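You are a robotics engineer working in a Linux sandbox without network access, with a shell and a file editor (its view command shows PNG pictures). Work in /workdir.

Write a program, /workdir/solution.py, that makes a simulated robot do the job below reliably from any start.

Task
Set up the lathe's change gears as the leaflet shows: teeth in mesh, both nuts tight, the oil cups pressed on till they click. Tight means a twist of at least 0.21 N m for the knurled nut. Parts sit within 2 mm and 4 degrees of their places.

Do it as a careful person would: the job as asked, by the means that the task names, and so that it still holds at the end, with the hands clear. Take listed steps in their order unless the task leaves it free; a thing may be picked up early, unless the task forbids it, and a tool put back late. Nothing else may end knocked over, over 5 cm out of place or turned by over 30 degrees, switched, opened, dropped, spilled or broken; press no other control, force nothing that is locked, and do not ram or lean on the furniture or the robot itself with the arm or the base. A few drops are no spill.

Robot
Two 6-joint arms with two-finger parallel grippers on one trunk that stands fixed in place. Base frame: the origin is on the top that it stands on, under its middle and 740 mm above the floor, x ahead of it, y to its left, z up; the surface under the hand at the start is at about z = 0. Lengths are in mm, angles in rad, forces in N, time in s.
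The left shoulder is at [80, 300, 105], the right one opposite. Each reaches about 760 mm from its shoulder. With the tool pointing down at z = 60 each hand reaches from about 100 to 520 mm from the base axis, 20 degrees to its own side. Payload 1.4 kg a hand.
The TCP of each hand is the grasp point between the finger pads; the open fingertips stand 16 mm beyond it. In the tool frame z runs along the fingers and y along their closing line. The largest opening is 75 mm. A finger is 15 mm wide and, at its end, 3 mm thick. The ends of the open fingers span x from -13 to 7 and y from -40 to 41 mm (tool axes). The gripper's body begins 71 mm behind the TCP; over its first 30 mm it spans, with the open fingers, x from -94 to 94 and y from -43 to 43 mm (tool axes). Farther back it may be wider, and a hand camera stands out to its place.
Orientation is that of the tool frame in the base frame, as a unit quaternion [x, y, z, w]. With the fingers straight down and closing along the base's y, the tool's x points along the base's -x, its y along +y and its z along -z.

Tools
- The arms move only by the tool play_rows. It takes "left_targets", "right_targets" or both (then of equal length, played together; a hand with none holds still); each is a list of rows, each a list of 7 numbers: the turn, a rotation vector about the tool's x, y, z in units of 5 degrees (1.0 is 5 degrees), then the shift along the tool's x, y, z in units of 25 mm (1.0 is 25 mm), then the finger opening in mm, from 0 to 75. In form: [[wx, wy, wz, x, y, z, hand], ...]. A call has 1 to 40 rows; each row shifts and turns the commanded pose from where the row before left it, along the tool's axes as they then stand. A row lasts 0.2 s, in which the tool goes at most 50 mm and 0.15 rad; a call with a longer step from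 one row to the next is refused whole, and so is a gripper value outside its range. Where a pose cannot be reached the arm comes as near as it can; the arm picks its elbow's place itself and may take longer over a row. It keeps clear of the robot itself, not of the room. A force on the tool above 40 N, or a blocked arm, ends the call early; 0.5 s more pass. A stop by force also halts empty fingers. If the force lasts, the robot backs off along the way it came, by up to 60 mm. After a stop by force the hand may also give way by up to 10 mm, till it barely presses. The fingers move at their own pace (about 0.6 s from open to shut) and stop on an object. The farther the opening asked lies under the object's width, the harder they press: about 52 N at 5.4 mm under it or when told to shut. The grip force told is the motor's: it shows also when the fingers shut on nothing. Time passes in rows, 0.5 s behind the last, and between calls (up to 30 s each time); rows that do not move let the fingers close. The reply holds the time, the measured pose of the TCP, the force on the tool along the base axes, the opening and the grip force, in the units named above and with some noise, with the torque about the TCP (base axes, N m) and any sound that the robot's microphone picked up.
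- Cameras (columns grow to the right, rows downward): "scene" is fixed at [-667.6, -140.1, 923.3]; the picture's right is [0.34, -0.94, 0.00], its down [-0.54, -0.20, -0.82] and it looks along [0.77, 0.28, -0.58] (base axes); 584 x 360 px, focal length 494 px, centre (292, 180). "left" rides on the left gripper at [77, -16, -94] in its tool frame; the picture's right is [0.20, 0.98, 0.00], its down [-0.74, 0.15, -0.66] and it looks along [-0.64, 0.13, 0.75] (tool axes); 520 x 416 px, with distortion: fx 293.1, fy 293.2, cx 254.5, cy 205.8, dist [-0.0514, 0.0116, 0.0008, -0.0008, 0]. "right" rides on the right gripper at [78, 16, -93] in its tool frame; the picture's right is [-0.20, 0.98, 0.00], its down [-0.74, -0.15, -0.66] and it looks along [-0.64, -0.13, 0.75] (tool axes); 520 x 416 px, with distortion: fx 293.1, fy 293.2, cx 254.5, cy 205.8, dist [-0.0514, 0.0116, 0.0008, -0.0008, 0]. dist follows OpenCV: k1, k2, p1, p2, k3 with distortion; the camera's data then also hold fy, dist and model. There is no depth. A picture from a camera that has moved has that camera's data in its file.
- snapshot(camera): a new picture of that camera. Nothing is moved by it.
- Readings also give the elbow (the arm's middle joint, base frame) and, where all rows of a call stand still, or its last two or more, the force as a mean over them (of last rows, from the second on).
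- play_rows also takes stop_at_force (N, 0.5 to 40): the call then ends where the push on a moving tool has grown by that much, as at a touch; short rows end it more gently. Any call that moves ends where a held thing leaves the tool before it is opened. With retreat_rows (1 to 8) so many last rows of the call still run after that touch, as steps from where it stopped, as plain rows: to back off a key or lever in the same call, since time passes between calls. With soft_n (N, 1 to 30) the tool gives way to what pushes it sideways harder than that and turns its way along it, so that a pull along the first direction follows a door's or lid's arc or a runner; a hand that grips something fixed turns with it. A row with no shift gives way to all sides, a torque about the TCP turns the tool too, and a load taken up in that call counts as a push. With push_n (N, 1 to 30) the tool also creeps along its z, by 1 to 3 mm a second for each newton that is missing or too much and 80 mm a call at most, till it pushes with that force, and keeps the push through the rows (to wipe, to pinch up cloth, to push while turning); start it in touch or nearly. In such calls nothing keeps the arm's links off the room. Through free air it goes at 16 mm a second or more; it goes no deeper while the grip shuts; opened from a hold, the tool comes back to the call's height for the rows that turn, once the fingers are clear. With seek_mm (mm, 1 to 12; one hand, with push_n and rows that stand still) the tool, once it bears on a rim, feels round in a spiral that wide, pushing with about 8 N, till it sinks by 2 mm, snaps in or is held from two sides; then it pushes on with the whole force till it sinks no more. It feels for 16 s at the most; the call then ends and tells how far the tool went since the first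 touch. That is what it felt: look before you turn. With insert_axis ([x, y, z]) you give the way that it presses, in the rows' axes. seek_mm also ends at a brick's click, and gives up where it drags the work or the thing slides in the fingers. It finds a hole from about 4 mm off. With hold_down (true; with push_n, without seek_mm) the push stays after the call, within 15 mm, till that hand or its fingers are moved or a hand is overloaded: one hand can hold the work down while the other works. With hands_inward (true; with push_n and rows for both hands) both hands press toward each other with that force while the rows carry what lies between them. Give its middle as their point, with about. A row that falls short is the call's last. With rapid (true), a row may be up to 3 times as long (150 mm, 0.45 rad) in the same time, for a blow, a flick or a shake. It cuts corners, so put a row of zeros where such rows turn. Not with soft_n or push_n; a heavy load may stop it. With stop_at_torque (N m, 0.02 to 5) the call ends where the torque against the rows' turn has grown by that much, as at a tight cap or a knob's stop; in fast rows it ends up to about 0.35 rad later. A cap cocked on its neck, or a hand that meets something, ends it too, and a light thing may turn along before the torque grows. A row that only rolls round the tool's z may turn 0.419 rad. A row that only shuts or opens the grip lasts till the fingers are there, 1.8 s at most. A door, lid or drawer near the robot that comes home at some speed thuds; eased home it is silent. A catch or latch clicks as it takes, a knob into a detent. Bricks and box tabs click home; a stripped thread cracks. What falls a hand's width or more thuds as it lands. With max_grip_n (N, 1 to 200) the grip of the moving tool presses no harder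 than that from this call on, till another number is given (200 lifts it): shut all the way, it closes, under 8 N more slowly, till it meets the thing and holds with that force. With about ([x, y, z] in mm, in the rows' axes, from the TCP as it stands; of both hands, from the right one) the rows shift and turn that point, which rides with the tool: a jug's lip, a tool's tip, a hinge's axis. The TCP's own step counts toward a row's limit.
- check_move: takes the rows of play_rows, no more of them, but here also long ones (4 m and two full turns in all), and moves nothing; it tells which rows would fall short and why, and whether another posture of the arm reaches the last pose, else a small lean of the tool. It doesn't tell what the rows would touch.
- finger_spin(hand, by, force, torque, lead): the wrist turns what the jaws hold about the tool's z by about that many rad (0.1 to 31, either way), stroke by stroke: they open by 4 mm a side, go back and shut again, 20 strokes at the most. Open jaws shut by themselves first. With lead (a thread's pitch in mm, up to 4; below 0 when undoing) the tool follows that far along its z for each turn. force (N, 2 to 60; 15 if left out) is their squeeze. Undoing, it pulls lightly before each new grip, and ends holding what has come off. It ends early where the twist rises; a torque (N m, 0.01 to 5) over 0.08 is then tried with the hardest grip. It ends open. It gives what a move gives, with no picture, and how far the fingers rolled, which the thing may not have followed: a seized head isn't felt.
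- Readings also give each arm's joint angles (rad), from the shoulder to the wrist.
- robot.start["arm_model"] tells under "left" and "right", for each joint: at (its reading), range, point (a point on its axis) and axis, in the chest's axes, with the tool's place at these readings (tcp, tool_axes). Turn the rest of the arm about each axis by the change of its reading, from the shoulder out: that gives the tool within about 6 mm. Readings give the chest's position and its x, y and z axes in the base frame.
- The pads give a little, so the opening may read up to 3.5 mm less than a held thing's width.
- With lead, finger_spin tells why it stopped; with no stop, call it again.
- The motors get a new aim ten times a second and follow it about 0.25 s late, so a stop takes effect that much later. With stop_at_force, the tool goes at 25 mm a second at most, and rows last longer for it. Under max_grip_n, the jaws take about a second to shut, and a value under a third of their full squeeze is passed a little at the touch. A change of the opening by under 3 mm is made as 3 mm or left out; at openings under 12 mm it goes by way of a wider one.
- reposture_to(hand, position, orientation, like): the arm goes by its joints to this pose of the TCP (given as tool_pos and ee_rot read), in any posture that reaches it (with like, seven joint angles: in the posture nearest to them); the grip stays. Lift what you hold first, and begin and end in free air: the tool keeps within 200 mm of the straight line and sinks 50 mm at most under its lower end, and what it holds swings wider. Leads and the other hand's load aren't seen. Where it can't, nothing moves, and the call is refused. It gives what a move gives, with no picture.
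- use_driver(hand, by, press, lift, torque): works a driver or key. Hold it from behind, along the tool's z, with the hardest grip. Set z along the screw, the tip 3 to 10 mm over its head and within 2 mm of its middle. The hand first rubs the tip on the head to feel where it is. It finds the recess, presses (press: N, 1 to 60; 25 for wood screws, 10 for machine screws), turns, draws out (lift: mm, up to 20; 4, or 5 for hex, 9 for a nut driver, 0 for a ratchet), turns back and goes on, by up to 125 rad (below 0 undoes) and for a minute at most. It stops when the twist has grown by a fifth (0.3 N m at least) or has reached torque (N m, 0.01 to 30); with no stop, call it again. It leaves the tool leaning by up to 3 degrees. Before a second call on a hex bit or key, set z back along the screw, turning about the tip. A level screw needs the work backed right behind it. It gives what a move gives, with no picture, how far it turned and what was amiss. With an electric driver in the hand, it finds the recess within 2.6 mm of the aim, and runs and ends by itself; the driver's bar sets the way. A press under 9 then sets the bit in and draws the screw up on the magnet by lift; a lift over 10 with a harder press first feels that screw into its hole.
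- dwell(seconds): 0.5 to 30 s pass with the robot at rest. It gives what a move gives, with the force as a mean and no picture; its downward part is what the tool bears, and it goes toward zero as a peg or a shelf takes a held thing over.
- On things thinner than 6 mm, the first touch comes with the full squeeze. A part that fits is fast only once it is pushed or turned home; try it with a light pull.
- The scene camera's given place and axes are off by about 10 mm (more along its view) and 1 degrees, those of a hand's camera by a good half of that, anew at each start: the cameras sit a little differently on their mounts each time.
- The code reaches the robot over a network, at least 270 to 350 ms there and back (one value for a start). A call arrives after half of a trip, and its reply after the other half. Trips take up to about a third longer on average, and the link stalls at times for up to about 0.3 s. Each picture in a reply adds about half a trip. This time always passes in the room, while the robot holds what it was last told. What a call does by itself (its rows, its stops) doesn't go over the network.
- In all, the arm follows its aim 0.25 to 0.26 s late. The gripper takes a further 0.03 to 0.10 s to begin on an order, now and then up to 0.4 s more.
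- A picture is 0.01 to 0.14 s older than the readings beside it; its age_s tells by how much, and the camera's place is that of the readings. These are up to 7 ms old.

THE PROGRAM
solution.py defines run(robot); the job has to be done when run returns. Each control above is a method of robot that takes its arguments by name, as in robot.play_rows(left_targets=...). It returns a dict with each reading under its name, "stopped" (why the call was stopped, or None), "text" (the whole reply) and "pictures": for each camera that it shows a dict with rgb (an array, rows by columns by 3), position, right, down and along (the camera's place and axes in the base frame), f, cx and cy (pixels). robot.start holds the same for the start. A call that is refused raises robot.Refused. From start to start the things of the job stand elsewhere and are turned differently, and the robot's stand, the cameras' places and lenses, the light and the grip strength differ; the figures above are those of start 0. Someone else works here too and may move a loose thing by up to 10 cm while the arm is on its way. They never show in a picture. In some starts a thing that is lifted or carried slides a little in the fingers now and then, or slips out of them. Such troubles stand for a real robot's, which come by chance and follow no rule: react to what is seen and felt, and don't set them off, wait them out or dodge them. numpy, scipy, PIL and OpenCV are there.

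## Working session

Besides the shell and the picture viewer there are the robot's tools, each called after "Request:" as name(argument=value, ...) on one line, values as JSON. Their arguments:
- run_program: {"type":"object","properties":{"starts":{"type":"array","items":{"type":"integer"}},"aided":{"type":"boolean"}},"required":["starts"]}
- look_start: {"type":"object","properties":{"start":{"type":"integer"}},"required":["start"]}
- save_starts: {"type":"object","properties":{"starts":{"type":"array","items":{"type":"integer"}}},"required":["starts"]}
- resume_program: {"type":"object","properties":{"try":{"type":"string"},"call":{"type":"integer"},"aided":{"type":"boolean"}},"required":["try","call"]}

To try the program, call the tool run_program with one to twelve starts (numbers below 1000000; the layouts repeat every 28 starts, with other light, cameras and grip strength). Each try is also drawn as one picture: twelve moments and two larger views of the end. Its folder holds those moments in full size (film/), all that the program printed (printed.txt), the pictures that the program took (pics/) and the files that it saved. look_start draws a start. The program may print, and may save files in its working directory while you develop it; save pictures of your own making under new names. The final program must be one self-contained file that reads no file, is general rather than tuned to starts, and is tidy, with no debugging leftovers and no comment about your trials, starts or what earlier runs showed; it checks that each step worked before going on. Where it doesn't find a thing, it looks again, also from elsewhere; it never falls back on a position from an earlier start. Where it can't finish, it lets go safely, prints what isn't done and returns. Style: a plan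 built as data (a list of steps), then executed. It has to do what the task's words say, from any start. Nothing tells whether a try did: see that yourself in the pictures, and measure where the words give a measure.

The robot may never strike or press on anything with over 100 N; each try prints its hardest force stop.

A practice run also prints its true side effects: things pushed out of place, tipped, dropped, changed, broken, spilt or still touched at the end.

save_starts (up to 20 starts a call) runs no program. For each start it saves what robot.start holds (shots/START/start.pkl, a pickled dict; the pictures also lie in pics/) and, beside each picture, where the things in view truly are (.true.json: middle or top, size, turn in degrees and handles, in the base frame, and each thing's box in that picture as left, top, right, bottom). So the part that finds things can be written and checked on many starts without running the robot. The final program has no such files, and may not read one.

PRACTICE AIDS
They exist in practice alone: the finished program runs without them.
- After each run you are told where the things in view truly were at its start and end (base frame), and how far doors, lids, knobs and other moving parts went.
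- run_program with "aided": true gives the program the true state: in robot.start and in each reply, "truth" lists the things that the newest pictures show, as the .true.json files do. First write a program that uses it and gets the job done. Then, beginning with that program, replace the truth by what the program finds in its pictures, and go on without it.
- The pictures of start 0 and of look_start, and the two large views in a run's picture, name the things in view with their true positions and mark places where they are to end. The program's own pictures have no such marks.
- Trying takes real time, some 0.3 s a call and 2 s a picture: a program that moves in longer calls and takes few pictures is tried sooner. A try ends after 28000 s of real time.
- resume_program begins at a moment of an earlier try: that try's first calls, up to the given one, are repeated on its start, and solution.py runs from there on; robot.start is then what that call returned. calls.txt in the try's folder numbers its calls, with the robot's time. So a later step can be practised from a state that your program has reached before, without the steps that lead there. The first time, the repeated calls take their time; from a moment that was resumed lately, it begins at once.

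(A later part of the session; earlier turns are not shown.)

```bash
cd /workdir && cat src/01_math.py src/02_kit.py src/03_picture.py
```

```text
import contextlib
import functools
import itertools
from dataclasses import dataclass, field

import cv2
import numpy as np
from scipy.spatial.transform import Rotation

UP = np.array([0.0, 0.0, 1.0])


# ---------------------------------------------------------------- poses

def turn(vector):
    """The rotation matrix of a rotation vector."""
    return cv2.Rodrigues(np.asarray(vector, float))[0]


def turn_of(matrix):
    """The rotation vector of a rotation matrix."""
    return Rotation.from_matrix(matrix).as_rotvec()


def pose(position=(0, 0, 0), rotation=None):
    """A 4 x 4 pose."""
    result = np.eye(4)
    result[:3, 3] = position
    if rotation is not None:
        result[:3, :3] = rotation
    return result


def upright(x, y, z=0.0, yaw=0.0):
    return pose((x, y, z), turn(UP * yaw))


def inverse(frame):
    return pose(-frame[:3, :3].T @ frame[:3, 3], frame[:3, :3].T)


def apply(frame, points):
    return np.asarray(points, float) @ frame[:3, :3].T + frame[:3, 3]


def twisted(frame, twist):
    """The pose after a turn and a shift (six numbers) in its own axes."""
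    return frame @ pose(twist[3:], turn(twist[:3]))


def twist_between(first, second):
    step = inverse(first) @ second
    return np.r_[turn_of(step[:3, :3]), step[:3, 3]]


def shifted(frame, shift):
    return pose(shift) @ frame


def skew(vector):
    return np.cross(np.eye(3), vector)


def adjoint(frame):
    """Takes a twist in the frame's own axes to the axes that the frame is given in."""
    rotation = frame[:3, :3]
    return np.block([[rotation, np.zeros((3, 3))], [skew(frame[:3, 3]) @ rotation, rotation]])


def unit(vectors):
    return vectors / np.maximum(np.linalg.norm(vectors, axis=-1, keepdims=True), 1e-9)


def wrap(angle, period=2 * np.pi):
    return (angle + period / 2) % period - period / 2


def direction(heading):
    return np.array([np.cos(heading), np.sin(heading), 0.0])


def yaw_of(frame):
    return np.arctan2(frame[1, 0], frame[0, 0])


def lean_of(frame):
    """The angle between the frame's z and the vertical, in degrees."""
    return np.degrees(np.arccos(np.clip(frame[2, 2], -1, 1)))


def hand_axes(heading, tilt):
    """Tool axes with a level closing line, the fingers leaning by tilt toward heading (rad)."""
    return turn(UP * heading) @ turn([0, -tilt, 0]) @ np.diag([-1.0, 1.0, -1.0])


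def heading_of(tool):
    return np.arctan2(-tool[0, 1], tool[1, 1])


# ---------------------------------------------------------------- kinematics

class Chain:
    """The six moving joints of one arm, from the robot's own arm model."""

    MOVING = [0, 1, 3, 4, 5, 6]
    SQUARE = np.array([0, 0, np.pi / 2, np.pi / 2, np.pi / 2, 0])

    def __init__(self, model, chest):
        self.home = np.array(model["at"])[self.MOVING]
        self.limits = np.array(model["range"])[self.MOVING]
        self.points = np.array(model["point"])[self.MOVING] + chest
        self.axes = unit(np.array(model["axis"])[self.MOVING])
        self.tool = pose(np.array(model["tcp"]) + chest,
                         Rotation.from_matrix(np.array(model["tool_axes"]).T).as_matrix())
        tool, points, axes = self.links(self.SQUARE)
        self.base = points[0]
        self.signs = np.sign([axes[0, 2], axes[4, 0], axes[5, 2]])
        wrist = np.array([points[5, 0], self.base[1], points[4, 2]])
        self.wrist_in_tool = apply(inverse(tool), wrist)
        self.square_axes = tool[:3, :3]
        self.shoulder, self.upper, self.fore, self.neck = (
            complex(v[0], v[2]) for v in
            (points[1] - self.base, points[2] - points[1], points[3] - points[2], wrist - points[3]))

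    def links(self, q):
        """The tool's pose, and a point and the direction of each joint's axis."""
        frame, points, axes = np.eye(4), [], []
        for point, axis, angle in zip(self.points, self.axes, q - self.home):
            points.append(apply(frame, point))
            axes.append(frame[:3, :3] @ axis)
            rotation = turn(axis * angle)
            frame = frame @ pose(point - rotation @ point, rotation)
        return frame @ self.tool, np.array(points), np.array(axes)

    def forward(self, q):
        return self.links(q)[0]

    def joints(self, tool):
        """The joint angles of a tool pose, limits aside; None if the arm is too short."""
        wrist = apply(tool, self.wrist_in_tool) - self.base
        swing = np.arctan2(wrist[1], wrist[0])
        r = turn(-UP * swing) @ tool[:3, :3] @ self.square_axes.T
        pitch = np.arctan2(r[0, 2], r[2, 2])
        side, roll = -np.arcsin(np.clip(r[1, 2], -1, 1)), np.arctan2(r[1, 0], r[1, 1])
        reach = complex(np.hypot(*wrist[:2]), wrist[2]) - self.neck * np.exp(-1j * pitch) - self.shoulder
        a, b = abs(self.upper), abs(self.fore)
        bend = (abs(reach) ** 2 - a * a - b * b) / (2 * a * b)
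        if abs(bend) > 1:
            return None
        elbow = np.arccos(bend) + np.angle(self.fore / self.upper)
        lift = np.angle((self.upper + self.fore * np.exp(-1j * elbow)) / reach)
        return self.SQUARE + [self.signs[0] * swing, lift, elbow, pitch - lift - elbow,
                              self.signs[1] * side, self.signs[2] * roll]

    def margin(self, q):
        """How far the joints are from their limits and the elbow from straight (rad)."""
        if q is None:
            return -1.0
        straight = self.SQUARE[2] + np.angle(self.fore / self.upper)
        return min((q - self.limits[:, 0]).min(), (self.limits[:, 1] - q).min(), (q[2] - straight) / 3)


# ---------------------------------------------------------------- the things

@dataclass(frozen=True)
class Kind:
    """The shape of one sort of thing, standing on z = 0 (mm)."""
    name: str
    colour: str
    rounds: tuple = ()      # upright cylinders: x, radius, bottom, top, bore radius
    slab: tuple = ()        # bottom, top, then for each end: x, half width, corner radius
    teeth: int = 0          # cut into the first of the rounds
    grip: tuple = ()        # width between the pads, lowest height for the fingertips
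    mass: float = 0.02      # kg

    @property
    def height(self):
        return max([top for _, _, _, top, _ in self.rounds] + list(self.slab[1:2]))

    @property
    def radius(self):
        return float(np.hypot(*self.slab[3][:2])) if self.slab else self.rounds[0][1]

    @property
    def girth(self):
        """The radius of the largest circle inside its outline."""
        return self.slab[3][1] if self.slab else self.radius

    @property
    def middle(self):
        return UP * (self.slab[1] if self.slab else self.height / 2)


MODULE = 2.5
STUDS = {"A": -70.6, "B": -7.6, "C": 55.4}      # along the plate
TIPS = {"A": 105.7, "B": 91.5, "C": 105.7}


def gear(name, colour, teeth, mass):
    rounds = (0, (teeth + 2) * MODULE / 2 - 0.2, 1, 12.5, 0), (0, 14.9, 12.5, 23.7, 9)
    return Kind(name, colour, rounds, teeth=teeth, grip=(30, 14.5), mass=mass)


def stud(name, neck):
    x, top = STUDS[name], TIPS[name]
    return (x, 15.5, 16.5, 18.7, 0), (x, 5.9, 18.7, 71, 0), (x, 4.9, 71, neck, 0), (x, 3.45, neck, top, 0)


PLATE = Kind("gear plate", "teal", stud("A", 89.6) + stud("B", 81.4) + stud("C", 89.6),
             slab=(1.7, 16.5, (-112.6, 50.5, 20.3), (112.2, 56.8, 30.5)))
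BUSHING = Kind("bushing", "bronze", ((0, 13.8, 1, 3.4, 0), (0, 8.8, 3.4, 50.8, 6.1)), grip=(17.6, 26), mass=0.06)
STEEL = gear("steel gear", "steel", 18, 0.18)
IRON = gear("iron gear", "black", 32, 0.5)
BRASS = gear("brass gear", "brass", 16, 0.16)
FIBER = gear("fiber gear", "fiber", 34, 0.11)
SPACER = Kind("spacer", "blue", ((0, 13.8, 1, 23.7, 9),), grip=(27.5, 14))
BAR = Kind("tie bar", "red", tuple((x, 5, 8, 8, 5) for x in (-63, 0, 63)),
           slab=(0.8, 8, (-80, 12, 0.1), (80, 12, 0.1)), grip=(24, 1), mass=0.2)
WASHER = Kind("washer", "steel", ((0, 12.9, 1, 3.9, 5.2),), grip=(25.6, -2))
NUT = Kind("knurled nut", "black", ((0, 15.7, 1, 14.1, 5.1),), grip=(31.2, 3), mass=0.06)
CUP = Kind("oil cup", "brass", ((0, 6.8, 1, 17.7, 0),), grip=(14, 7))
LEAFLET = Kind("leaflet", "white", slab=(-40, 0, (-213, 150, 0.1), (213, 150, 0.1)))
LEAFLET_LEAN = pose((0, 75, 130), turn([np.radians(60), 0, 0]))     # the sheet, from the middle of its foot
MAST = Kind("the robot's mast", "", ((0, 53, 0, 46, 0), (0, 46, 46, 65, 0), (0, 38, 65, 100, 0), (0, 27, 100, 800, 0)))
RACK_TOP = 15.0
RACK = Kind("rack", "", slab=(0, 6, (-160, 23, 0.1), (160, 23, 0.1)))
RIB = Kind("rib of the rack", "", slab=(0, RACK_TOP, (-6, 23, 0.1), (6, 23, 0.1)))


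def ring(x, radius, z, angles):
    """Points of a level circle, with its direction at each."""
    cos, sin = np.cos(angles), np.sin(angles)
    return np.c_[x + radius * cos, radius * sin, z + 0 * cos], np.c_[-sin, cos, 0 * cos]


def stroke(start, end, count):
    """Points of a straight edge, with its direction at each."""
    start, end = np.asarray(start, float), np.asarray(end, float)
    along = (np.arange(count)[:, None] + 0.5) / count
    return start + (end - start) * along, np.tile(unit(end - start), (count, 1))


def slab_corners(slab, z):
    corners, (back, front) = [], slab[2:]
    for quarter, ((x, width, radius), side) in enumerate(((front, 1), (back, 1), (back, -1), (front, -1))):
        angles = (quarter + np.linspace(0.05, 0.95, 7 if radius > 1 else 1)) * np.pi / 2
        corners.append(ring(x - np.sign(x) * radius, radius, z, angles)[0] + [0, side * (width - radius), 0])
    return np.vstack(corners)


def tooth_edges(kind):
    """The flanks and tips of the teeth round the upper face; a tooth points along x."""
    _, tip, _, face, _ = kind.rounds[0]
    middles = np.arange(kind.teeth) * 2 * np.pi / kind.teeth
    edges = [ring(0, tip, face, middles)]
    for side in (1, -1):
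        points, across = ring(0, tip - MODULE, face, middles + side * 0.47 * np.pi / kind.teeth)
        edges.append((points, unit(points * [1, 1, 0]) * 0.94 - side * across * 0.34))
    return edges


def outline(kind, eye, teeth):
    """Points and directions of the edges that may show from an eye given in the thing's own frame."""
    edges = tooth_edges(kind) if teeth and kind.teeth else []
    for x, radius, bottom, top, bore in kind.rounds[bool(kind.teeth):]:
        facing = np.arctan2(eye[1], eye[0] - x)
        angles = facing + np.linspace(0, 2 * np.pi, 24 if radius > 6 or bore else 10, endpoint=False)
        end = top if eye[2] > (top + bottom) / 2 else bottom
        edges.append(ring(x, radius, end, angles))
        if 0 < bore < radius:
            edges.append(ring(x, bore, end, angles))
        if top - bottom > 3:
            edges.append(ring(x, radius, top + bottom - end, angles))
        if top - bottom > 5:
            half = np.arccos(min(0.99, radius / np.hypot(eye[0] - x, eye[1])))
            for foot in ring(x, radius, 0, facing + np.array([half, -half]))[0]:
                edges.append(stroke(foot + UP * bottom, foot + UP * top, int(min(3 + (top - bottom) / 4, 10))))
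    for z in kind.slab[:2]:
        corners = slab_corners(kind.slab, z)
        for start, end in zip(corners, np.roll(corners, -1, axis=0)):
            length = np.linalg.norm(end - start)
            if length > 1:
                edges.append(stroke(start, end, int(np.clip(length / 5, 1, 26))))
    return np.vstack([e[0] for e in edges]), np.vstack([e[1] for e in edges])


def solids(kind):
    """Clouds of points whose hulls make up the thing."""
    angles = np.linspace(0, 2 * np.pi, 16, endpoint=False)
    clouds = [np.vstack([slab_corners(kind.slab, z) for z in kind.slab[:2]])] if kind.slab else []
    for number, (x, radius, bottom, top, _) in enumerate(() if kind.slab else kind.rounds):
        radius -= 1.5 * bool(kind.teeth and not number)
        clouds.append(np.vstack([ring(x, radius, z, angles)[0] for z in (bottom, top)]))
    return clouds


def crossing(starts, ways, low, high):
    """The stretch of each ray (0 at its start, 1 at its end) that lies between two levels."""
    ways = np.where(np.abs(ways) < 1e-6, 1e-6, ways)
    first, second = (low - starts) / ways, (high - starts) / ways
    return np.maximum(np.minimum(first, second), 0), np.minimum(np.maximum(first, second), 1)


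def hides(kind, frame, points, eye, slack):
    """Which points the thing hides from the eye, when grown by slack."""
    starts, eye = apply(inverse(frame), points), apply(inverse(frame), eye)
    ways, hidden = eye - starts, np.zeros(len(points), bool)
    for number, (x, radius, bottom, top, _) in enumerate(kind.rounds):
        radius -= 2.25 * MODULE * bool(kind.teeth and not number and slack < 0)
        enter, leave = crossing(starts[:, 2], ways[:, 2], bottom - min(slack, 0), top + slack)
        flat, level = starts[:, :2] - [x, 0], ways[:, :2]
        nearest = np.clip(-(flat * level).sum(1) / ((level ** 2).sum(1) + 1e-9), enter, leave)
        hidden |= (leave > enter) & (top > bottom) & (
            np.linalg.norm(flat + nearest[:, None] * level, axis=1) < radius + slack)
    if kind.slab:
        enter, leave = crossing(starts[:, 2], ways[:, 2], kind.slab[0] - min(slack, 0), kind.slab[1] + slack)
        corners = slab_corners(kind.slab, 0)
        outward = unit(np.cross(np.roll(corners, -1, axis=0) - corners, UP))
        enters, leaves = crossing(starts @ outward.T, ways @ outward.T, -1e4, (corners * outward).sum(1) + slack)
        hidden |= np.minimum(leave, leaves.min(1)) > np.maximum(enter, enters.max(1))
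    return hidden


# ---------------------------------------------------------------- pictures

# Ranges of log(red / green), log(blue / green) and log brightness, each less that of the wooden top.
COLOURS = {
    "teal": ((-2, -0.27), (0.08, 0.4), (-1.6, 0.5)),
    "blue": ((-2, -0.19), (0.29, 2), (-2.2, 0.5)),
    "red": ((0.4, 3), (0.03, 0.6), (-2, 0.5)),
    "fiber": ((0.11, 0.42), (-0.2, 0.13), (-2.2, 0.3)),
    "bronze": ((0.17, 0.8), (-3, -0.25), (-2.2, 1)),
    "brass": ((-0.08, 0.26), (-3, -0.25), (-2, 1)),
    "steel": ((-0.24, -0.04), (0.11, 0.38), (-0.95, 1.5)),
    "black": ((-0.24, -0.02), (0.1, 0.44), (-4, -0.6)),
    "white": ((-0.25, -0.04), (0.12, 0.5), (0.05, 2)),
}
WOOD = np.array([0.12, -0.25, 4.9])


def tints(rgb):
    logs = np.log(cv2.GaussianBlur(rgb.astype(np.float32), (0, 0), 1.0) + 6)
    return np.dstack([logs[..., 0] - logs[..., 1], logs[..., 2] - logs[..., 1], logs.mean(2)])


def camera_of(data):
    """The pose that a picture reports for its camera."""
    axes = np.array([data["right"], data["down"], data["along"]]).T
    return pose(data["position"], Rotation.from_matrix(axes).as_matrix())


class Picture:
    """One picture, with the place of its camera and a mask of what is not hidden by the hand."""

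    def __init__(self, data, camera):
        self.rgb, self.camera = np.asarray(data["rgb"]), camera
        self.focal = np.array([data["f"], data.get("fy", data["f"])])
        self.centre = np.array([data["cx"], data["cy"]])
        self.dist = np.array(data.get("dist", np.zeros(5)), float)
        self.clear = np.ones(self.rgb.shape[:2], bool)
< truncated lines 361-377 >
...re + k2 * square ** 2
        return np.c_[x * scale + 2 * p1 * x * y + p2 * (square + 2 * x * x),
                     y * scale + 2 * p2 * x * y + p1 * (square + 2 * y * y)] * self.focal + self.centre

    def on_level(self, pixels, z):
        """Where the rays of these pixels meet a level plane; far off if they do not."""
        flat = (np.atleast_2d(pixels) - self.centre) / self.focal
        flat = cv2.undistortPoints(flat[None].astype(np.float64), np.eye(3), self.dist).reshape(-1, 2)
        rays = np.c_[flat, np.ones(len(flat))] @ self.camera[:3, :3].T
        return self.eye + rays * ((z - self.eye[2]) / np.minimum(rays[:, 2], -1e-3))[:, None]

    def frames(self, points):
        pixels = self.project(points)
        inside = (pixels > 4) & (pixels < np.array(self.clear.shape[::-1]) - 5)
        return inside.all(1) & (self.depth(np.atleast_2d(points)) > 30)

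    def shows(self, points):
        inside = self.frames(points)
        column, row = np.round(self.project(points)[inside]).astype(int).T
        inside[inside] = self.clear[row, column]
        return inside

    def cover(self, clouds, grow):
        """Masks the hulls of clouds of points."""
        mask = np.zeros(self.clear.shape, np.uint8)
        for cloud in clouds:
            if (self.depth(cloud) > 10).all():
                cv2.fillConvexPoly(mask, cv2.convexHull(np.round(self.project(cloud)).astype(np.int32)), 1)
        self.clear &= cv2.dilate(mask, np.ones((2 * grow + 1,) * 2, np.uint8)) == 0

    def cover_balls(self, balls):
        mask, depths = np.zeros(self.clear.shape, np.uint8), self.depth(balls[:, :3])
        for pixel, depth, radius in zip(self.project(balls[:, :3]), depths, balls[:, 3]):
            if depth > 1.5 * radius:
                cv2.circle(mask, np.round(pixel).astype(int).tolist(), int(self.focal[0] * radius / depth), 1, -1)
        self.clear &= mask == 0

    def wood_tint(self):
        """The middle tint of what looks like the wooden top; None if little does."""
        tint = self.tints[::4, ::4][self.clear[::4, ::4]]
        wooden = (tint[:, 0] > 0.02) & (tint[:, 0] < 0.3) & (tint[:, 1] < -0.1) & (tint[:, 1] > -0.5)
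        return np.median(tint[wooden], axis=0) if wooden.mean() > 0.15 else None

    def stain(self, colour):
        """How well each pixel agrees with a colour, from 0 to 1."""
        if colour not in self.stains:
            agreement = np.ones(self.clear.shape, np.float32)
            for values, (low, high), soft in zip(np.moveaxis(self.tints - self.wood, 2, 0),
                                                 COLOURS[colour], (0.08, 0.1, 0.3)):
                agreement *= np.clip(np.minimum(values - low, high - values) / soft + 0.5, 0, 1)
            self.stains[colour] = agreement
        return self.stains[colour]

    def sample(self, colour, points):
        """How well the picture agrees with a colour at points; 0 where it does not show them."""
        shown, values = self.shows(points), np.zeros(len(points), np.float32)
        column, row = np.round(self.project(points[shown])).astype(int).T
        values[shown] = self.stain(colour)[row, column]
        return values

    def edges(self, pixels, normals, reach, brighter=False):
        """The offset along each normal of the most likely edge, and whether there is one."""
        span = np.ceil(reach.max()) + 1
        steps = np.arange(-span, span + 0.1, 0.5)
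        places = (pixels[:, None] + steps[None, :, None] * normals[:, None]).astype(np.float32)
        values = cv2.remap(self.sharp if span < 8 else self.soft, places[..., 0], places[..., 1],
                           cv2.INTER_LINEAR, borderMode=cv2.BORDER_REPLICATE)
        change = values[:, 2:] - values[:, :-2]
        slope = np.maximum(change.sum(2), 0) / np.sqrt(3) if brighter else np.linalg.norm(change, axis=2)
        peak = (slope[:, 1:-1] >= slope[:, 2:]) & (slope[:, 1:-1] > slope[:, :-2])
        merit = np.sqrt(slope[:, 1:-1]) * peak * np.exp(-(steps[2:-2] / reach[:, None]) ** 2)
        best, each = merit.argmax(1) + 1, np.arange(len(pixels))
        before, at, after = (slope[each, best + k] for k in (-1, 0, 1))
        offset = steps[best + 1] + np.clip(0.25 * (before - after) / np.minimum(before - 2 * at + after, -1e-6), -0.5, 0.5)
        return offset, (at > 6) & peak.any(1) & (np.abs(offset) < reach + 0.5)


def match(picture, kind, frame, reach):
    """Slides a thing's silhouette over the pixels of its colour: the best score, and the frame there."""
    clouds = [apply(frame, cloud) for cloud in solids(kind)]
    if min(picture.depth(cloud).min() for cloud in clouds) < 20:
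        return 0.0, frame
    hulls = [picture.project(cloud) for cloud in clouds]
    low, high = np.vstack(hulls).min(0), np.vstack(hulls).max(0)
    scale = min(1.0, 48 / (high - low).max())
    rim = int(np.clip(0.14 * (high - low).min() * scale, 2, 5))
    corner = np.floor(low - (rim + 1) / scale)
    size = np.ceil((high - corner) * scale).astype(int) + rim + 2
    inside = np.zeros(size[::-1], np.uint8)
    for hull in hulls:
        cv2.fillConvexPoly(inside, cv2.convexHull(np.round((hull - corner) * scale * 8).astype(np.int32)), 1, shift=3)
    around = cv2.dilate(inside, cv2.getStructuringElement(cv2.MORPH_ELLIPSE, (2 * rim + 1,) * 2)) - inside
    room = int(reach * scale * picture.focal[0] / picture.depth(frame[:3, 3])) + 2
    window = np.c_[np.eye(2) * scale, room - corner * scale]
    clear = cv2.warpAffine(picture.clear.astype(np.float32), window, tuple(size + 2 * room))
    stain = cv2.warpAffine(picture.stain(kind.colour), window, tuple(size + 2 * room)) * clear
    inner, outer = (cv2.matchTemplate(stain, part, cv2.TM_CCORR)
                    / np.maximum(cv2.matchTemplate(clear, part, cv2.TM_CCORR), share * part.sum())
                    for part, share in ((inside.astype(np.float32), 0.7), (around.astype(np.float32), 0.3)))
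    _, score, _, best = cv2.minMaxLoc(inner - outer)
    middle = apply(frame, kind.middle)
    pixel = picture.project(middle) + (np.array(best) - room) / scale
    return score, shifted(frame, picture.on_level(pixel, middle[2])[0] - middle)


def blots(picture, kind, reach):
    """The places on the table, within reach of the camera, that have a blot of this kind's colour and size."""
    steps = np.arange(-reach, reach + 1, 3.0)
    places = grid(steps, steps, kind.height / 2) + picture.eye * [1, 1, 0]
    plan = picture.sample(kind.colour, places).reshape(len(steps), -1)
    contrast = cv2.GaussianBlur(plan, (0, 0), kind.radius / 7) - cv2.GaussianBlur(plan, (0, 0), kind.radius / 2)
    peaks = (contrast > 0.18) & (contrast == cv2.dilate(contrast, np.ones((int(kind.radius / 3) * 2 + 3,) * 2)))
    return [upright(x, y) for x, y, _ in places[peaks.ravel()][np.argsort(-contrast[peaks])[:12]]]


def vote(pictures, colour, inside, outside, around, reaches):
    """Places a large thing so that its inside points have its colour and its outside points have not.

    It is sought within reaches (x, y, yaw) of a frame. Returns the best frame and its score.
    """
    points = np.vstack([inside, outside])
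    gain = np.r_[np.full(len(inside), 1 / len(inside)), np.full(len(outside), -1 / len(outside))]
    chance = np.r_[np.full(len(inside), 0.3), np.zeros(len(outside))]
    random = np.random.default_rng(0)
    guesses = random.uniform(-1, 1, (4000, 3)) * reaches
    for step in (30, 20, 12, 8, 4, 2, 1):
        flat = (points[:, 0] + 1j * points[:, 1]) * np.exp(1j * guesses[:, 2:]) + guesses[:, :1] + 1j * guesses[:, 1:2]
        places = apply(around, np.c_[flat.real.ravel(), flat.imag.ravel(), np.tile(points[:, 2], len(guesses))])
        scores = np.zeros(len(guesses))
        for picture in pictures:
            values, shown = (each.reshape(flat.shape) for each in (picture.sample(colour, places), picture.shows(places)))
            scores += ((values - chance) * shown) @ gain
        best = guesses[np.argsort(-scores)[:30]]
        guesses = np.vstack([best] + [best + random.normal(size=best.shape) * [step, step, step / 150] for _ in range(16)])
        guesses = np.clip(guesses, np.negative(reaches), reaches)
    return around @ upright(*best[0, :2], 0, best[0, 2]), scores.max()


def grid(xs, ys, z):
    return np.stack(np.meshgrid(xs, ys, [z], indexing="ij"), axis=-1).reshape(-1, 3).astype(float)


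def vote_plate(pictures, around, reach):
    along = np.linspace(-95, 95, 7)
    outside = np.vstack([grid(along, (-72, 72), 8), grid((-130, 130), (-35, 0, 35), 8)])
    return vote(pictures, PLATE.colour, grid(along, (-40, -20, 20, 40), 16.5), outside, around, (reach, reach, 1.7))


def vote_bar(pictures, around, reach):
    along = np.linspace(-72, 72, 8)
    outside = np.vstack([grid(along, (-24, 24), 19), grid((-92, 92), (-6, 0, 6), 19)])
    return vote(pictures, BAR.colour, grid(along, (-7, 7), 22), outside, around, (reach, reach, 1.7))


def vote_leaflet(pictures, around):
    along = np.linspace(-200, 200, 9)
    inside = apply(LEAFLET_LEAN, grid(along, (-140, -90, -30), 0))
    outside = np.vstack([apply(LEAFLET_LEAN, grid((-228, 228), np.linspace(-145, -80, 5), 0)), grid(along, (-15, -40), 0)])
    return vote(pictures, LEAFLET.colour, inside, outside, around, (200, 100, 0.5))


def nudged(frame, twist):
    """The frame after a turn about its origin and a shift, both in the base's axes."""
    return pose(frame[:3, 3] + twist[3:], turn(twist[:3]) @ frame[:3, :3])


def nudge_between(first, second):
    return np.r_[turn_of(second[:3, :3] @ first[:3, :3].T), second[:3, 3] - first[:3, 3]]


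@dataclass
class Fit:
    """Where a picture shows a thing, how surely, and what share of its edges were found."""
    frame: np.ndarray
    information: np.ndarray
    pull: np.ndarray
    quality: float
    count: int


def fit_edges(picture, edges_of, frame, spread, reaches, brighter=False):
    """Moves a frame, within its spread, until its edges lie on those of the picture."""
    start, stiffness = frame, np.linalg.inv(spread)
    for reach in reaches:
        points, directions = edges_of(frame)
        if len(points) < 6:
            return Fit(start, np.zeros((6, 6)), np.zeros(6), 0.0, 0)
        pixels = picture.project(points)
        along = unit(picture.project(points + 0.1 * directions) - pixels)
        normals = np.c_[along[:, 1], -along[:, 0]]
        slopes = np.column_stack([((picture.project(points + 0.1 * axis) - pixels) * normals).sum(1) * 10
                                  for axis in np.eye(3)])
        slopes = np.c_[np.cross(points - frame[:3, 3], slopes), slopes]
        offsets, found = picture.edges(pixels, normals, np.full(len(points), float(reach)), brighter)
        step, drift = np.zeros(6), nudge_between(start, frame)
        for width in (reach / 2, reach / 3, reach / 4):
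            weights = found / (1 + ((offsets - slopes @ step) / width) ** 2) / (0.7 + reach / 5) ** 2
            information = slopes.T @ (weights[:, None] * slopes)
            step = np.linalg.solve(information + stiffness, slopes.T @ (weights * offsets) - stiffness @ drift)
        frame = nudged(frame, step)
    left = offsets - slopes @ step
    return Fit(frame, information, slopes.T @ (weights * left), np.mean(found & (np.abs(left) < 0.7)), len(points))


def fit_thing(picture, kind, frame, spread, reaches, others=(), teeth=False, shows=None):
    """Fits a thing's outline, less what it, the hand and the others (kind, frame) hide."""
    def edges_of(frame):
        points, directions = outline(kind, apply(inverse(frame), picture.eye), teeth)
        points, directions = apply(frame, points), directions @ frame[:3, :3].T
        shown = (shows or picture.shows)(points) & ~hides(kind, frame, points, picture.eye, -0.1)
        for other, place in others:
            shown[shown] = ~hides(other, place, points[shown], picture.eye, 1.0)
        return points[shown], directions[shown]
    return fit_edges(picture, edges_of, frame, spread, reaches)


def fit_best(picture, kind, starts, spread, reaches, others=(), shows=None):
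    """The best fit of a thing from several starting frames; a gear's teeth are fitted last."""
    def best(starts, spread, reaches, teeth):
        fits = [fit_thing(picture, kind, start, spread, reaches, others, teeth, shows) for start in starts]
        return max(fits, key=lambda fit: fit.quality * fit.count / (fit.count + 10))
    fit = best(starts, spread, reaches, False)
    if not kind.teeth:
        return fit
    spin = np.r_[fit.frame[:3, 2], 0, 0, 0] * 0.1
    phases = [fit.frame @ upright(0, 0, 0, phase * 2 * np.pi / kind.teeth) for phase in np.arange(-3, 3) / 6]
    return best(phases, spread + np.outer(spin, spin), (5, 4, 3, 2, 2), True)


def spread_of(lean, yaw, level, height):
    return np.diag(np.array([lean, lean, yaw, level, level, height]) ** 2)


# ---------------------------------------------------------------- the hand in its own camera

FINGER = np.array([(8.2, 2.3, 15.8), (9.1, 6.7, -12.9), (10, 20.7, -48.8), (10, 24, -75), (-46, 0, -75),
                   (-46.3, 1.4, -35.6), (-5.9, -0.3, 14.1), (6.5, 0, 16.2)])
FINGER_EDGES = ((0, 1, 10), (1, 2, 12), (7, 0, 2), (5, 6, 16), (6, 7, 4))


def finger_corners(gap, side):
    return (FINGER + [0, gap / 2, 0]) * [1, side, 1]


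def find_mount(picture, gap):
    """The camera's pose in the frame of the fingers, from a picture whose camera is given in that frame."""
    def edges_of(frame):
        edges = []
        for side, (first, last, count) in itertools.product((1, -1), FINGER_EDGES):
            start, end = finger_corners(gap, side)[[first, last][::side]]
            edges.append(stroke(0.88 * start + 0.12 * end, 0.12 * start + 0.88 * end, count))
        return apply(frame, np.vstack([e[0] for e in edges])), np.vstack([e[1] for e in edges]) @ frame[:3, :3].T
    lever = np.block([[np.eye(3), np.zeros((3, 3))], [skew(picture.eye), np.eye(3)]])
    spread = lever @ spread_of(0.02, 0.02, 12, 12) @ lever.T
    starts = [np.zeros(3)] + [picture.camera[:3, axis] * 8 * way for axis in (0, 1) for way in (1, -1)]
    best = max((fit_edges(picture, edges_of, pose(start), spread, (30, 20, 12, 8, 5, 3, 2, 2), brighter=True)
                for start in starts), key=lambda fit: fit.quality)
    return inverse(best.frame) @ picture.camera, best.quality


def mask_hand(picture, tool, gap):
    corners = [apply(tool, finger_corners(gap, side)) for side in (1, -1)]
    picture.cover([finger[part] for finger in corners for part in ([0, 1, 5, 6, 7], [1, 2, 3, 4, 5])], grow=3)
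    picture.clear[picture.clear.shape[0] * 5 // 6:] = False


def before_fingers(points, eye, gap):
    """Which points (tool frame) lie in front of the fingers or in sight between them."""
    share = np.maximum((11 - points[:, 0]) / (eye[0] - points[:, 0]), 0)
    passing = points[:, 1] + share * (eye[1] - points[:, 1])
    return (points[:, 0] > 11) | (np.maximum(np.abs(points[:, 1]), np.abs(passing)) < gap / 2 - 0.5)
```

```bash
cd /workdir && sed -n 30,62p src/03_picture.py; cat src/04_room.py src/05_belief.py src/06_arm.py
```

```text
class Picture:
    """One picture, with the place of its camera and a mask of what is not hidden by the hand."""

    def __init__(self, data, camera):
        self.rgb, self.camera = np.asarray(data["rgb"]), camera
        self.focal = np.array([data["f"], data.get("fy", data["f"])])
        self.centre = np.array([data["cx"], data["cy"]])
        self.dist = np.array(data.get("dist", np.zeros(5)), float)
        self.clear = np.ones(self.rgb.shape[:2], bool)
        self.tints, self.wood, self.stains = tints(self.rgb), np.zeros(3), {}
        root = np.sqrt(self.rgb.astype(np.float32) + 4) * 22
        self.sharp, self.soft = (cv2.GaussianBlur(root, (0, 0), blur) for blur in (0.6, 1.2))

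    @property
    def eye(self):
        return self.camera[:3, 3]

    def depth(self, points):
        return (points - self.eye) @ self.camera[:3, 2]

    def project(self, points):
        local = (np.atleast_2d(points) - self.eye) @ self.camera[:3, :3]
        x, y = np.clip(local[:, :2] / np.maximum(local[:, 2:], 1), -2.5, 2.5).T
        k1, k2, p1, p2 = self.dist[:4]
        square = x * x + y * y
        scale = 1 + k1 * square + k2 * square ** 2
        return np.c_[x * scale + 2 * p1 * x * y + p2 * (square + 2 * x * x),
                     y * scale + 2 * p2 * x * y + p1 * (square + 2 * y * y)] * self.focal + self.centre

    def on_level(self, pixels, z):
        """Where the rays of these pixels meet a level plane; far off if they do not."""
        flat = (np.atleast_2d(pixels) - self.centre) / self.focal


# ---------------------------------------------------------------- room to move

def balls_along(start, end, radius):
    """A row of overlapping balls: x, y, z, radius."""
    count = int(np.linalg.norm(np.subtract(end, start)) / (1.3 * radius)) + 2
    return np.c_[np.linspace(start, end, count), np.full(count, radius)]


# Sections of a finger: z, half thickness, far edge, near edge.
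FINGER_SECTIONS = ((14, 1.8, -7, 7), (8, 2.3, -12, 8), (1, 2.7, -18, 9), (-7, 3.2, -24, 9), (-16, 4.5, -31, 9),
                   (-27, 6.5, -39, 9), (-40, 9, -49, 10), (-60, 13, -95, 10))
FINGER_BALLS = np.vstack([balls_along((far + half, half, z), (near - half, half, z), half)
                          for z, half, far, near in FINGER_SECTIONS])
BODY_BALLS = np.vstack([balls_along((-74, y, -92), (-5, y, -92), 23) for y in (-21, 21)]
                       + [balls_along((-44, 0, -115), (-44, 0, -185), 31)])
CAMERA_BALLS = np.vstack([[(85, 16, -103, 21)], balls_along((0, 0, -125), (72, 14, -118), 13)])


def hand_balls(gap, camera_side):
    """The hand in its own frame. Parts far from the fingertips are less sure, and so made larger."""
    finger = FINGER_BALLS + [0, gap / 2, 0, 0]
    balls = np.vstack([finger, finger * [1, -1, 1, 1], BODY_BALLS, CAMERA_BALLS * [1, camera_side, 1, 1]])
    balls[:, 3] += 0.05 * (14 - balls[:, 2])
    return balls


def placed(frame, balls):
    return np.c_[apply(frame, balls[:, :3]), balls[:, 3]]


@functools.cache
def thing_balls(kind):
    points = outline(kind, UP * 1000, teeth=False)[0][::2] if kind.slab else np.vstack(solids(kind))
    return np.c_[points, np.full(len(points), 2.0)]


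def blocks_of(kind, frame):
    """A thing as rounded blocks: the frame of the middle, then three half sides and the corner radius."""
    blocks = [(frame @ pose((x, 0, (top + bottom) / 2)), (0, 0, (top - bottom) / 2, radius))
              for x, radius, bottom, top, _ in kind.rounds if top > bottom]
    if kind.slab:
        bottom, top, (_, _, corner), (length, width, _) = kind.slab
        blocks.append((frame @ pose(UP * (top + bottom) / 2), (length - corner, width - corner, (top - bottom) / 2, corner)))
    return blocks


def rod(start, end, radius):
    """A round block from one point to another."""
    way = np.subtract(end, start)
    axes = Rotation.align_vectors([way], [UP])[0].as_matrix()
    return pose(np.add(start, end) / 2, axes), (0, 0, np.linalg.norm(way) / 2 + radius / 3, radius)


class Room:
    """Blocks to keep away from."""

    def __init__(self, blocks):
        self.inward = np.array([inverse(frame)[:3] for frame, _ in blocks])
        self.sizes = np.array([size for _, size in blocks], float)

    def clearance(self, balls):
        """The least distance between the balls and the blocks."""
        local = self.inward[:, :, :3] @ balls[:, :3].T + self.inward[:, :, 3:]
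        beyond = np.abs(local) - self.sizes[:, :3, None]
        sideways = np.hypot(*np.maximum(beyond[:, :2], 0).swapaxes(0, 1)) - self.sizes[:, 3:]
        return (np.hypot(np.maximum(sideways, 0), np.maximum(beyond[:, 2], 0)) - balls[:, 3]).min()


# ---------------------------------------------------------------- what is believed

class Belief:
    """One Kalman filter over the errors of both arms and the places of all things."""

    def __init__(self):
        self.mean, self.spread = np.zeros(0), np.zeros((0, 0))

    def add(self, sigmas):
        slot = slice(len(self.mean), len(self.mean) + len(sigmas))
        self.mean, self.spread = np.pad(self.mean, (0, len(sigmas))), np.pad(self.spread, (0, len(sigmas)))
        self.forget(slot, sigmas)
        return slot

    def forget(self, slot, sigmas):
        self.mean[slot] = self.spread[slot] = self.spread[:, slot] = 0
        self.spread[slot, slot] = np.diag(np.square(sigmas))

    def learn(self, slopes, noise, information, pull):
        shared = self.spread @ slopes.T
        gain = shared @ np.linalg.inv(np.eye(len(pull)) + information @ (slopes @ shared + noise))
        self.mean += gain @ pull
        self.spread -= gain @ information @ shared.T
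        self.spread = (self.spread + self.spread.T) / 2


class Thing:
    """A thing on the table, in a hand or on the plate."""

    RESTING = (0.003, 0.003, 0.2, 20, 20, 0.3)
    UNSURE = (0.003, 0.003, 0.3, 50, 50, 0.3)

    def __init__(self, belief, kind, frame, sigmas=RESTING):
        self.belief, self.kind, self.anchor = belief, kind, frame
        self.trust, self.seen_from = 0.0, np.inf
        self.slot = belief.add(sigmas)

    @property
    def frame(self):
        return nudged(self.anchor, self.belief.mean[self.slot])

    def put(self, frame, sigmas=RESTING):
        self.anchor = frame
        self.belief.forget(self.slot, sigmas)


# ---------------------------------------------------------------- one arm

class Failure(Exception):
    """A step did not work."""


class Stopped(Failure):
    """The robot ended a move early."""


class Arm:
    """An arm with its camera: where it truly is, and how to move it there."""

    DEAD_BAND = np.array([0.005, 0.015, 0.013, 0.013, 0.015, 0.014])
    FINEST = np.array([0.001, 0.002, 0.002, 0.002, 0.003, 0.005])
    PLAY = (0.002, 0.0025, 0.0025, 0.003, 0.003, 0.003)
    STIFFNESS = np.array([85, 85, 85, 42, 13, 15])      # N m / rad

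    def __init__(self, robot, side, belief):
        self.robot, self.side, self.belief = robot, side, belief
        self.chain = Chain(robot.start["arm_model"][side], np.array(robot.start["chest position"]))
        self.offsets, self.play_slot = belief.add([0.015] * 3 + [0.05] * 3), belief.add(self.PLAY)
        self.sag, self.load_sag = belief.add([0.003, 0.005, 0.02, 0.02]), belief.add([0.003, 0.004, 0.01, 0.01])
        self.stand, self.wrist = belief.add([0.015] * 3 + [12] * 3), belief.add([0.04] * 3 + [4] * 3)
        self.held, self.in_hand = None, np.eye(4)
        # Whatever the joints' errors, the readings place the hand about right in the middle of its reach.
        middle = pose(self.chain.base * [1, 1, 0] + (330, 0, 60), hand_axes(0, 0))
        self.q = self.chain.joints(middle)
        belief.learn(self.slopes(middle[:3, 3])[3:], np.zeros((3, 3)), np.eye(3) / 4 ** 2, np.zeros(3))
        self.read(robot.start)
        self.command, self.push, self.opening = self.q.copy(), 0.0, min(self.gap, 75.0)
        self.told_mount = inverse(self.chain.forward(self.q)) @ camera_of(robot.start["pictures"][side])
        self.mount, self.practised, self.resting, self.heard = self.told_mount, False, False, ""
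        self.rest_bearing, self.rest_height = self.bearing(self.tool[:3, 3]), max(self.tool[2, 3], 160)

    def read(self, reply):
        told = pose(reply[self.side + "_tool_pos"], Rotation.from_quat(reply[self.side + "_ee_rot"]).as_matrix())
        q = self.chain.joints(told)
        self.q = np.array(reply[self.side + "_joint angles"])[Chain.MOVING] if q is None else q
        self.gap, self.reply = reply[self.side + "_finger_gap"], reply

    # ---- where it truly is

    def torques(self, q):
        """What the arm's own weight and its load put on joints two to five (N m)."""
        tool, points, axes = self.chain.links(q)
        middles = np.array([points[1] + points[2], points[2] + points[3], 2 * points[4], points[5] + tool[:3, 3]]) / 2
        levers = np.cross(np.vstack([middles, tool[:3, 3]])[None] - points[1:5, None], UP * -0.0098)
        moments = np.einsum("jmk,jk->jm", levers, axes[1:5])
        carried = np.array([[1, 1, 0.5, 0.8], [0, 1, 0.5, 0.8], [0, 0, 0.5, 0.8], [0, 0, 0, 0.8]])
        return (moments[:, :4] * carried).sum(1), moments[:, 4] * (self.held.kind.mass if self.held else 0)

    def bend(self, q):
        mean, (own, load) = self.belief.mean, self.torques(q)
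        return mean[self.offsets] + np.r_[0, mean[self.sag] * own + mean[self.load_sag] * load, 0]

    def footing(self):
        foot = pose(self.chain.base)
        return twisted(foot, self.belief.mean[self.stand]) @ inverse(foot)

    def tool_at(self, q):
        return self.footing() @ twisted(self.chain.forward(q + self.bend(q)), self.belief.mean[self.wrist])

    @property
    def tool(self):
        return self.tool_at(self.q + self.belief.mean[self.play_slot])

    def joints_for(self, tool):
        """The readings at which the fingers truly stand at this pose; None if out of reach."""
        flange = inverse(self.footing()) @ tool @ inverse(twisted(np.eye(4), self.belief.mean[self.wrist]))
        bent = self.chain.joints(flange)
        return None if bent is None else bent - self.bend(bent - self.belief.mean[self.offsets])

    def slopes(self, origin):
        """How the hand's pose, taken about a point, changes with each number of the belief."""
        def screws(axes, points):
            return np.vstack([axes.T, np.cross(axes, origin - points).T])

        def body(frame):
            return np.hstack([screws(frame[:3, :3].T, frame[:3, 3]), np.vstack([np.zeros((3, 3)), frame[:3, :3]])])
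        _, points, axes = self.chain.links(self.q + self.bend(self.q))
        joints, (own, load) = screws(axes, points), self.torques(self.q)
        slopes = np.zeros((6, len(self.belief.mean)))
        slopes[:, self.offsets] = slopes[:, self.play_slot] = joints
        slopes[:, self.sag], slopes[:, self.load_sag] = joints[:, 1:5] * own, joints[:, 1:5] * load
        slopes[:, self.stand], slopes[:, self.wrist] = body(pose(self.chain.base)), body(self.tool)
        return slopes

    def balls(self, q, gap, loaded=True):
        """The hand, what it holds and the forearm, at these readings."""
        tool, points, axes = self.chain.links(q + self.bend(q))
        footing = self.footing()
        tool, points = footing @ twisted(tool, self.belief.mean[self.wrist]), apply(footing, points)
        parts = [placed(tool, hand_balls(gap, np.sign(self.mount[1, 3]))), balls_along(points[2], points[3], 45),
                 np.r_[points[4], 50][None]]
        if self.held and loaded:
            parts.append(placed(tool @ self.in_hand, thing_balls(self.held.kind)))
        return np.vstack(parts)

    def blocks(self):
        """The whole arm as it stands, as something to keep away from."""
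        tool, points, _ = self.chain.links(self.q)
        rods = [(points[1], points[2], 45), (points[2], points[3], 45), (points[4], apply(tool, (-44, 0, -60)), 60),
                apply(tool, [(-20, 0, -70), (0, 0, 5)]).tolist() + [45], apply(tool, [(0, 0, -120), (85, 0, -105)]).tolist() + [40]]
        return [rod(*each) for each in rods]

    def bearing(self, point):
        """The direction in which a point lies from the arm's base."""
        return np.arctan2(point[1] - self.chain.base[1], point[0] - self.chain.base[0])

    def distance(self, point):
        return np.linalg.norm(point[:2] - self.chain.base[:2])

    # ---- its camera

    def find_mount(self, data):
        """Learns from the fingers in a picture how the camera sits; tells whether they showed well."""
        mount, quality = find_mount(Picture(data, self.told_mount), self.gap)
        if quality > 0.5:
            self.mount = mount
        return quality > 0.5

    def snapshot(self):
        data = self.robot.snapshot(camera=self.side)["pictures"][self.side]
        q = self.chain.joints(camera_of(data) @ inverse(self.told_mount))
        self.q = self.q if q is None else q
        return data

    def develop(self, data):
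        picture = Picture(data, self.tool @ self.mount)
        mask_hand(picture, self.tool, self.gap)
        return picture

    # ---- moving

    def row(self, twist):
        return [float(value) for value in np.r_[twist[:3] / np.radians(5), twist[3:] / 25, self.opening]]

    def play(self, path, **options):
        """Commands one row for each set of joint angles."""
        self.resting = False
        for first in range(0, len(path), 40):
            tools = [self.chain.forward(q) for q in [self.command, *path[first:first + 40]]]
            rows = [self.row(twist_between(a, b)) for a, b in zip(tools, tools[1:])]
            try:
                self.read(self.robot.play_rows(**{self.side + "_targets": rows}, **options))
            except self.robot.Refused as refusal:
                raise Failure(f"a move was refused: {refusal}") from refusal
            self.belief.forget(self.play_slot, self.PLAY)
            self.command = np.array(path[first:first + 40][-1])
            self.heard += "".join(line for line in self.reply["text"].splitlines() if line.startswith("heard"))
            if self.reply["stopped"]:
                self.command, self.push = self.q.copy(), 0.0
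                raise Stopped(self.reply["stopped"])

    def give(self, q, push):
        """How far the soft joints must be sent beyond q to bear the load and to push down (N)."""
        tool, points, axes = self.chain.links(q)
        weight = 9.8 * self.held.kind.mass if self.held else 0.0
        return np.cross(axes, tool[:3, 3] - points) @ UP * (weight - push) / 1000 / self.STIFFNESS

    def steps(self, stations, pace):
        """Rows' worth of joint angles from the command through the stations, at most pace mm each."""
        path = []
        for start, end in zip([self.command, *stations], stations):
            tools = [self.chain.forward(start + (end - start) * share) for share in np.linspace(0, 1, 5)]
            twists = np.array([twist_between(a, b) for a, b in zip(tools, tools[1:])]) * 4
            count = int(max(np.linalg.norm(twists[:, 3:], axis=1).max() / pace,
                            np.linalg.norm(twists[:, :3], axis=1).max() / min(0.14, pace / 120))) + 1
            path += [start + (end - start) * (k + 1) / count for k in range(count)]
        return path

    def go(self, stations, pace=30.0, push=0.0, free=True, **options):
        """Moves through sets of joint angles, leading each joint by its friction.

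        In free air the command cannot lie far from the readings, and is corrected if it seems to.
        """
        slack = self.command - self.q - self.give(self.q, self.push)
        if free:
            self.command += np.clip(slack, -1.3 * self.DEAD_BAND, 1.3 * self.DEAD_BAND) - slack
        lead, aims = np.clip(slack, -0.85 * self.DEAD_BAND, 0.85 * self.DEAD_BAND), []
        for start, end in zip([self.q, *stations], stations):
            lead = np.where(np.abs(end - start) > self.FINEST, np.sign(end - start) * 0.85 * self.DEAD_BAND, lead)
            aims.append(end + lead + self.give(end, push))
        self.push = push
        self.play(self.steps(aims, pace), **options)

    def within_reach(self, tool, margin=0.03):
        """The readings for a pose, or None if it is too near the arm's limits."""
        q = self.joints_for(tool)
        return q if self.chain.margin(q) >= margin else None

    def reach(self, tool):
        q = self.within_reach(tool, 0.0)
        if q is None:
            raise Failure(f"the {self.side} hand cannot reach {np.round(tool[:3, 3])}")
        return q

    def line(self, end, start=None):
        """Joint angles along a straight line of the hand."""
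        start = self.tool if start is None else start
        twist = nudge_between(start, end)
        count = int(max(np.linalg.norm(twist[3:]) / 25, np.linalg.norm(twist[:3]) / 0.2)) + 1
        return [self.reach(nudged(start, twist * (k + 1) / count)) for k in range(count)]

    def settle(self, tool, within=1.0, tries=5):
        """Nudges the hand until it stands at a pose; returns what is left, in mm."""
        for attempt in range(tries + 1):
            miss = nudge_between(self.tool_at(self.q), tool)
            left = np.linalg.norm(miss * [30, 30, 15, 1, 1, 0.5])
            if left < within * (1 + 0.15 * attempt) or attempt == tries:
                return left
            self.go([self.reach(tool)], pace=6.0)

    def holds(self, kind):
        """Whether the fingers are shut on something as wide as this kind."""
        return self.opening == 0 and -4 < self.gap - kind.grip[0] < 2.5

    def grip(self, opening, **options):
        self.opening = float(np.clip(opening, 0, 75))
        self.play([self.command], **options)
```

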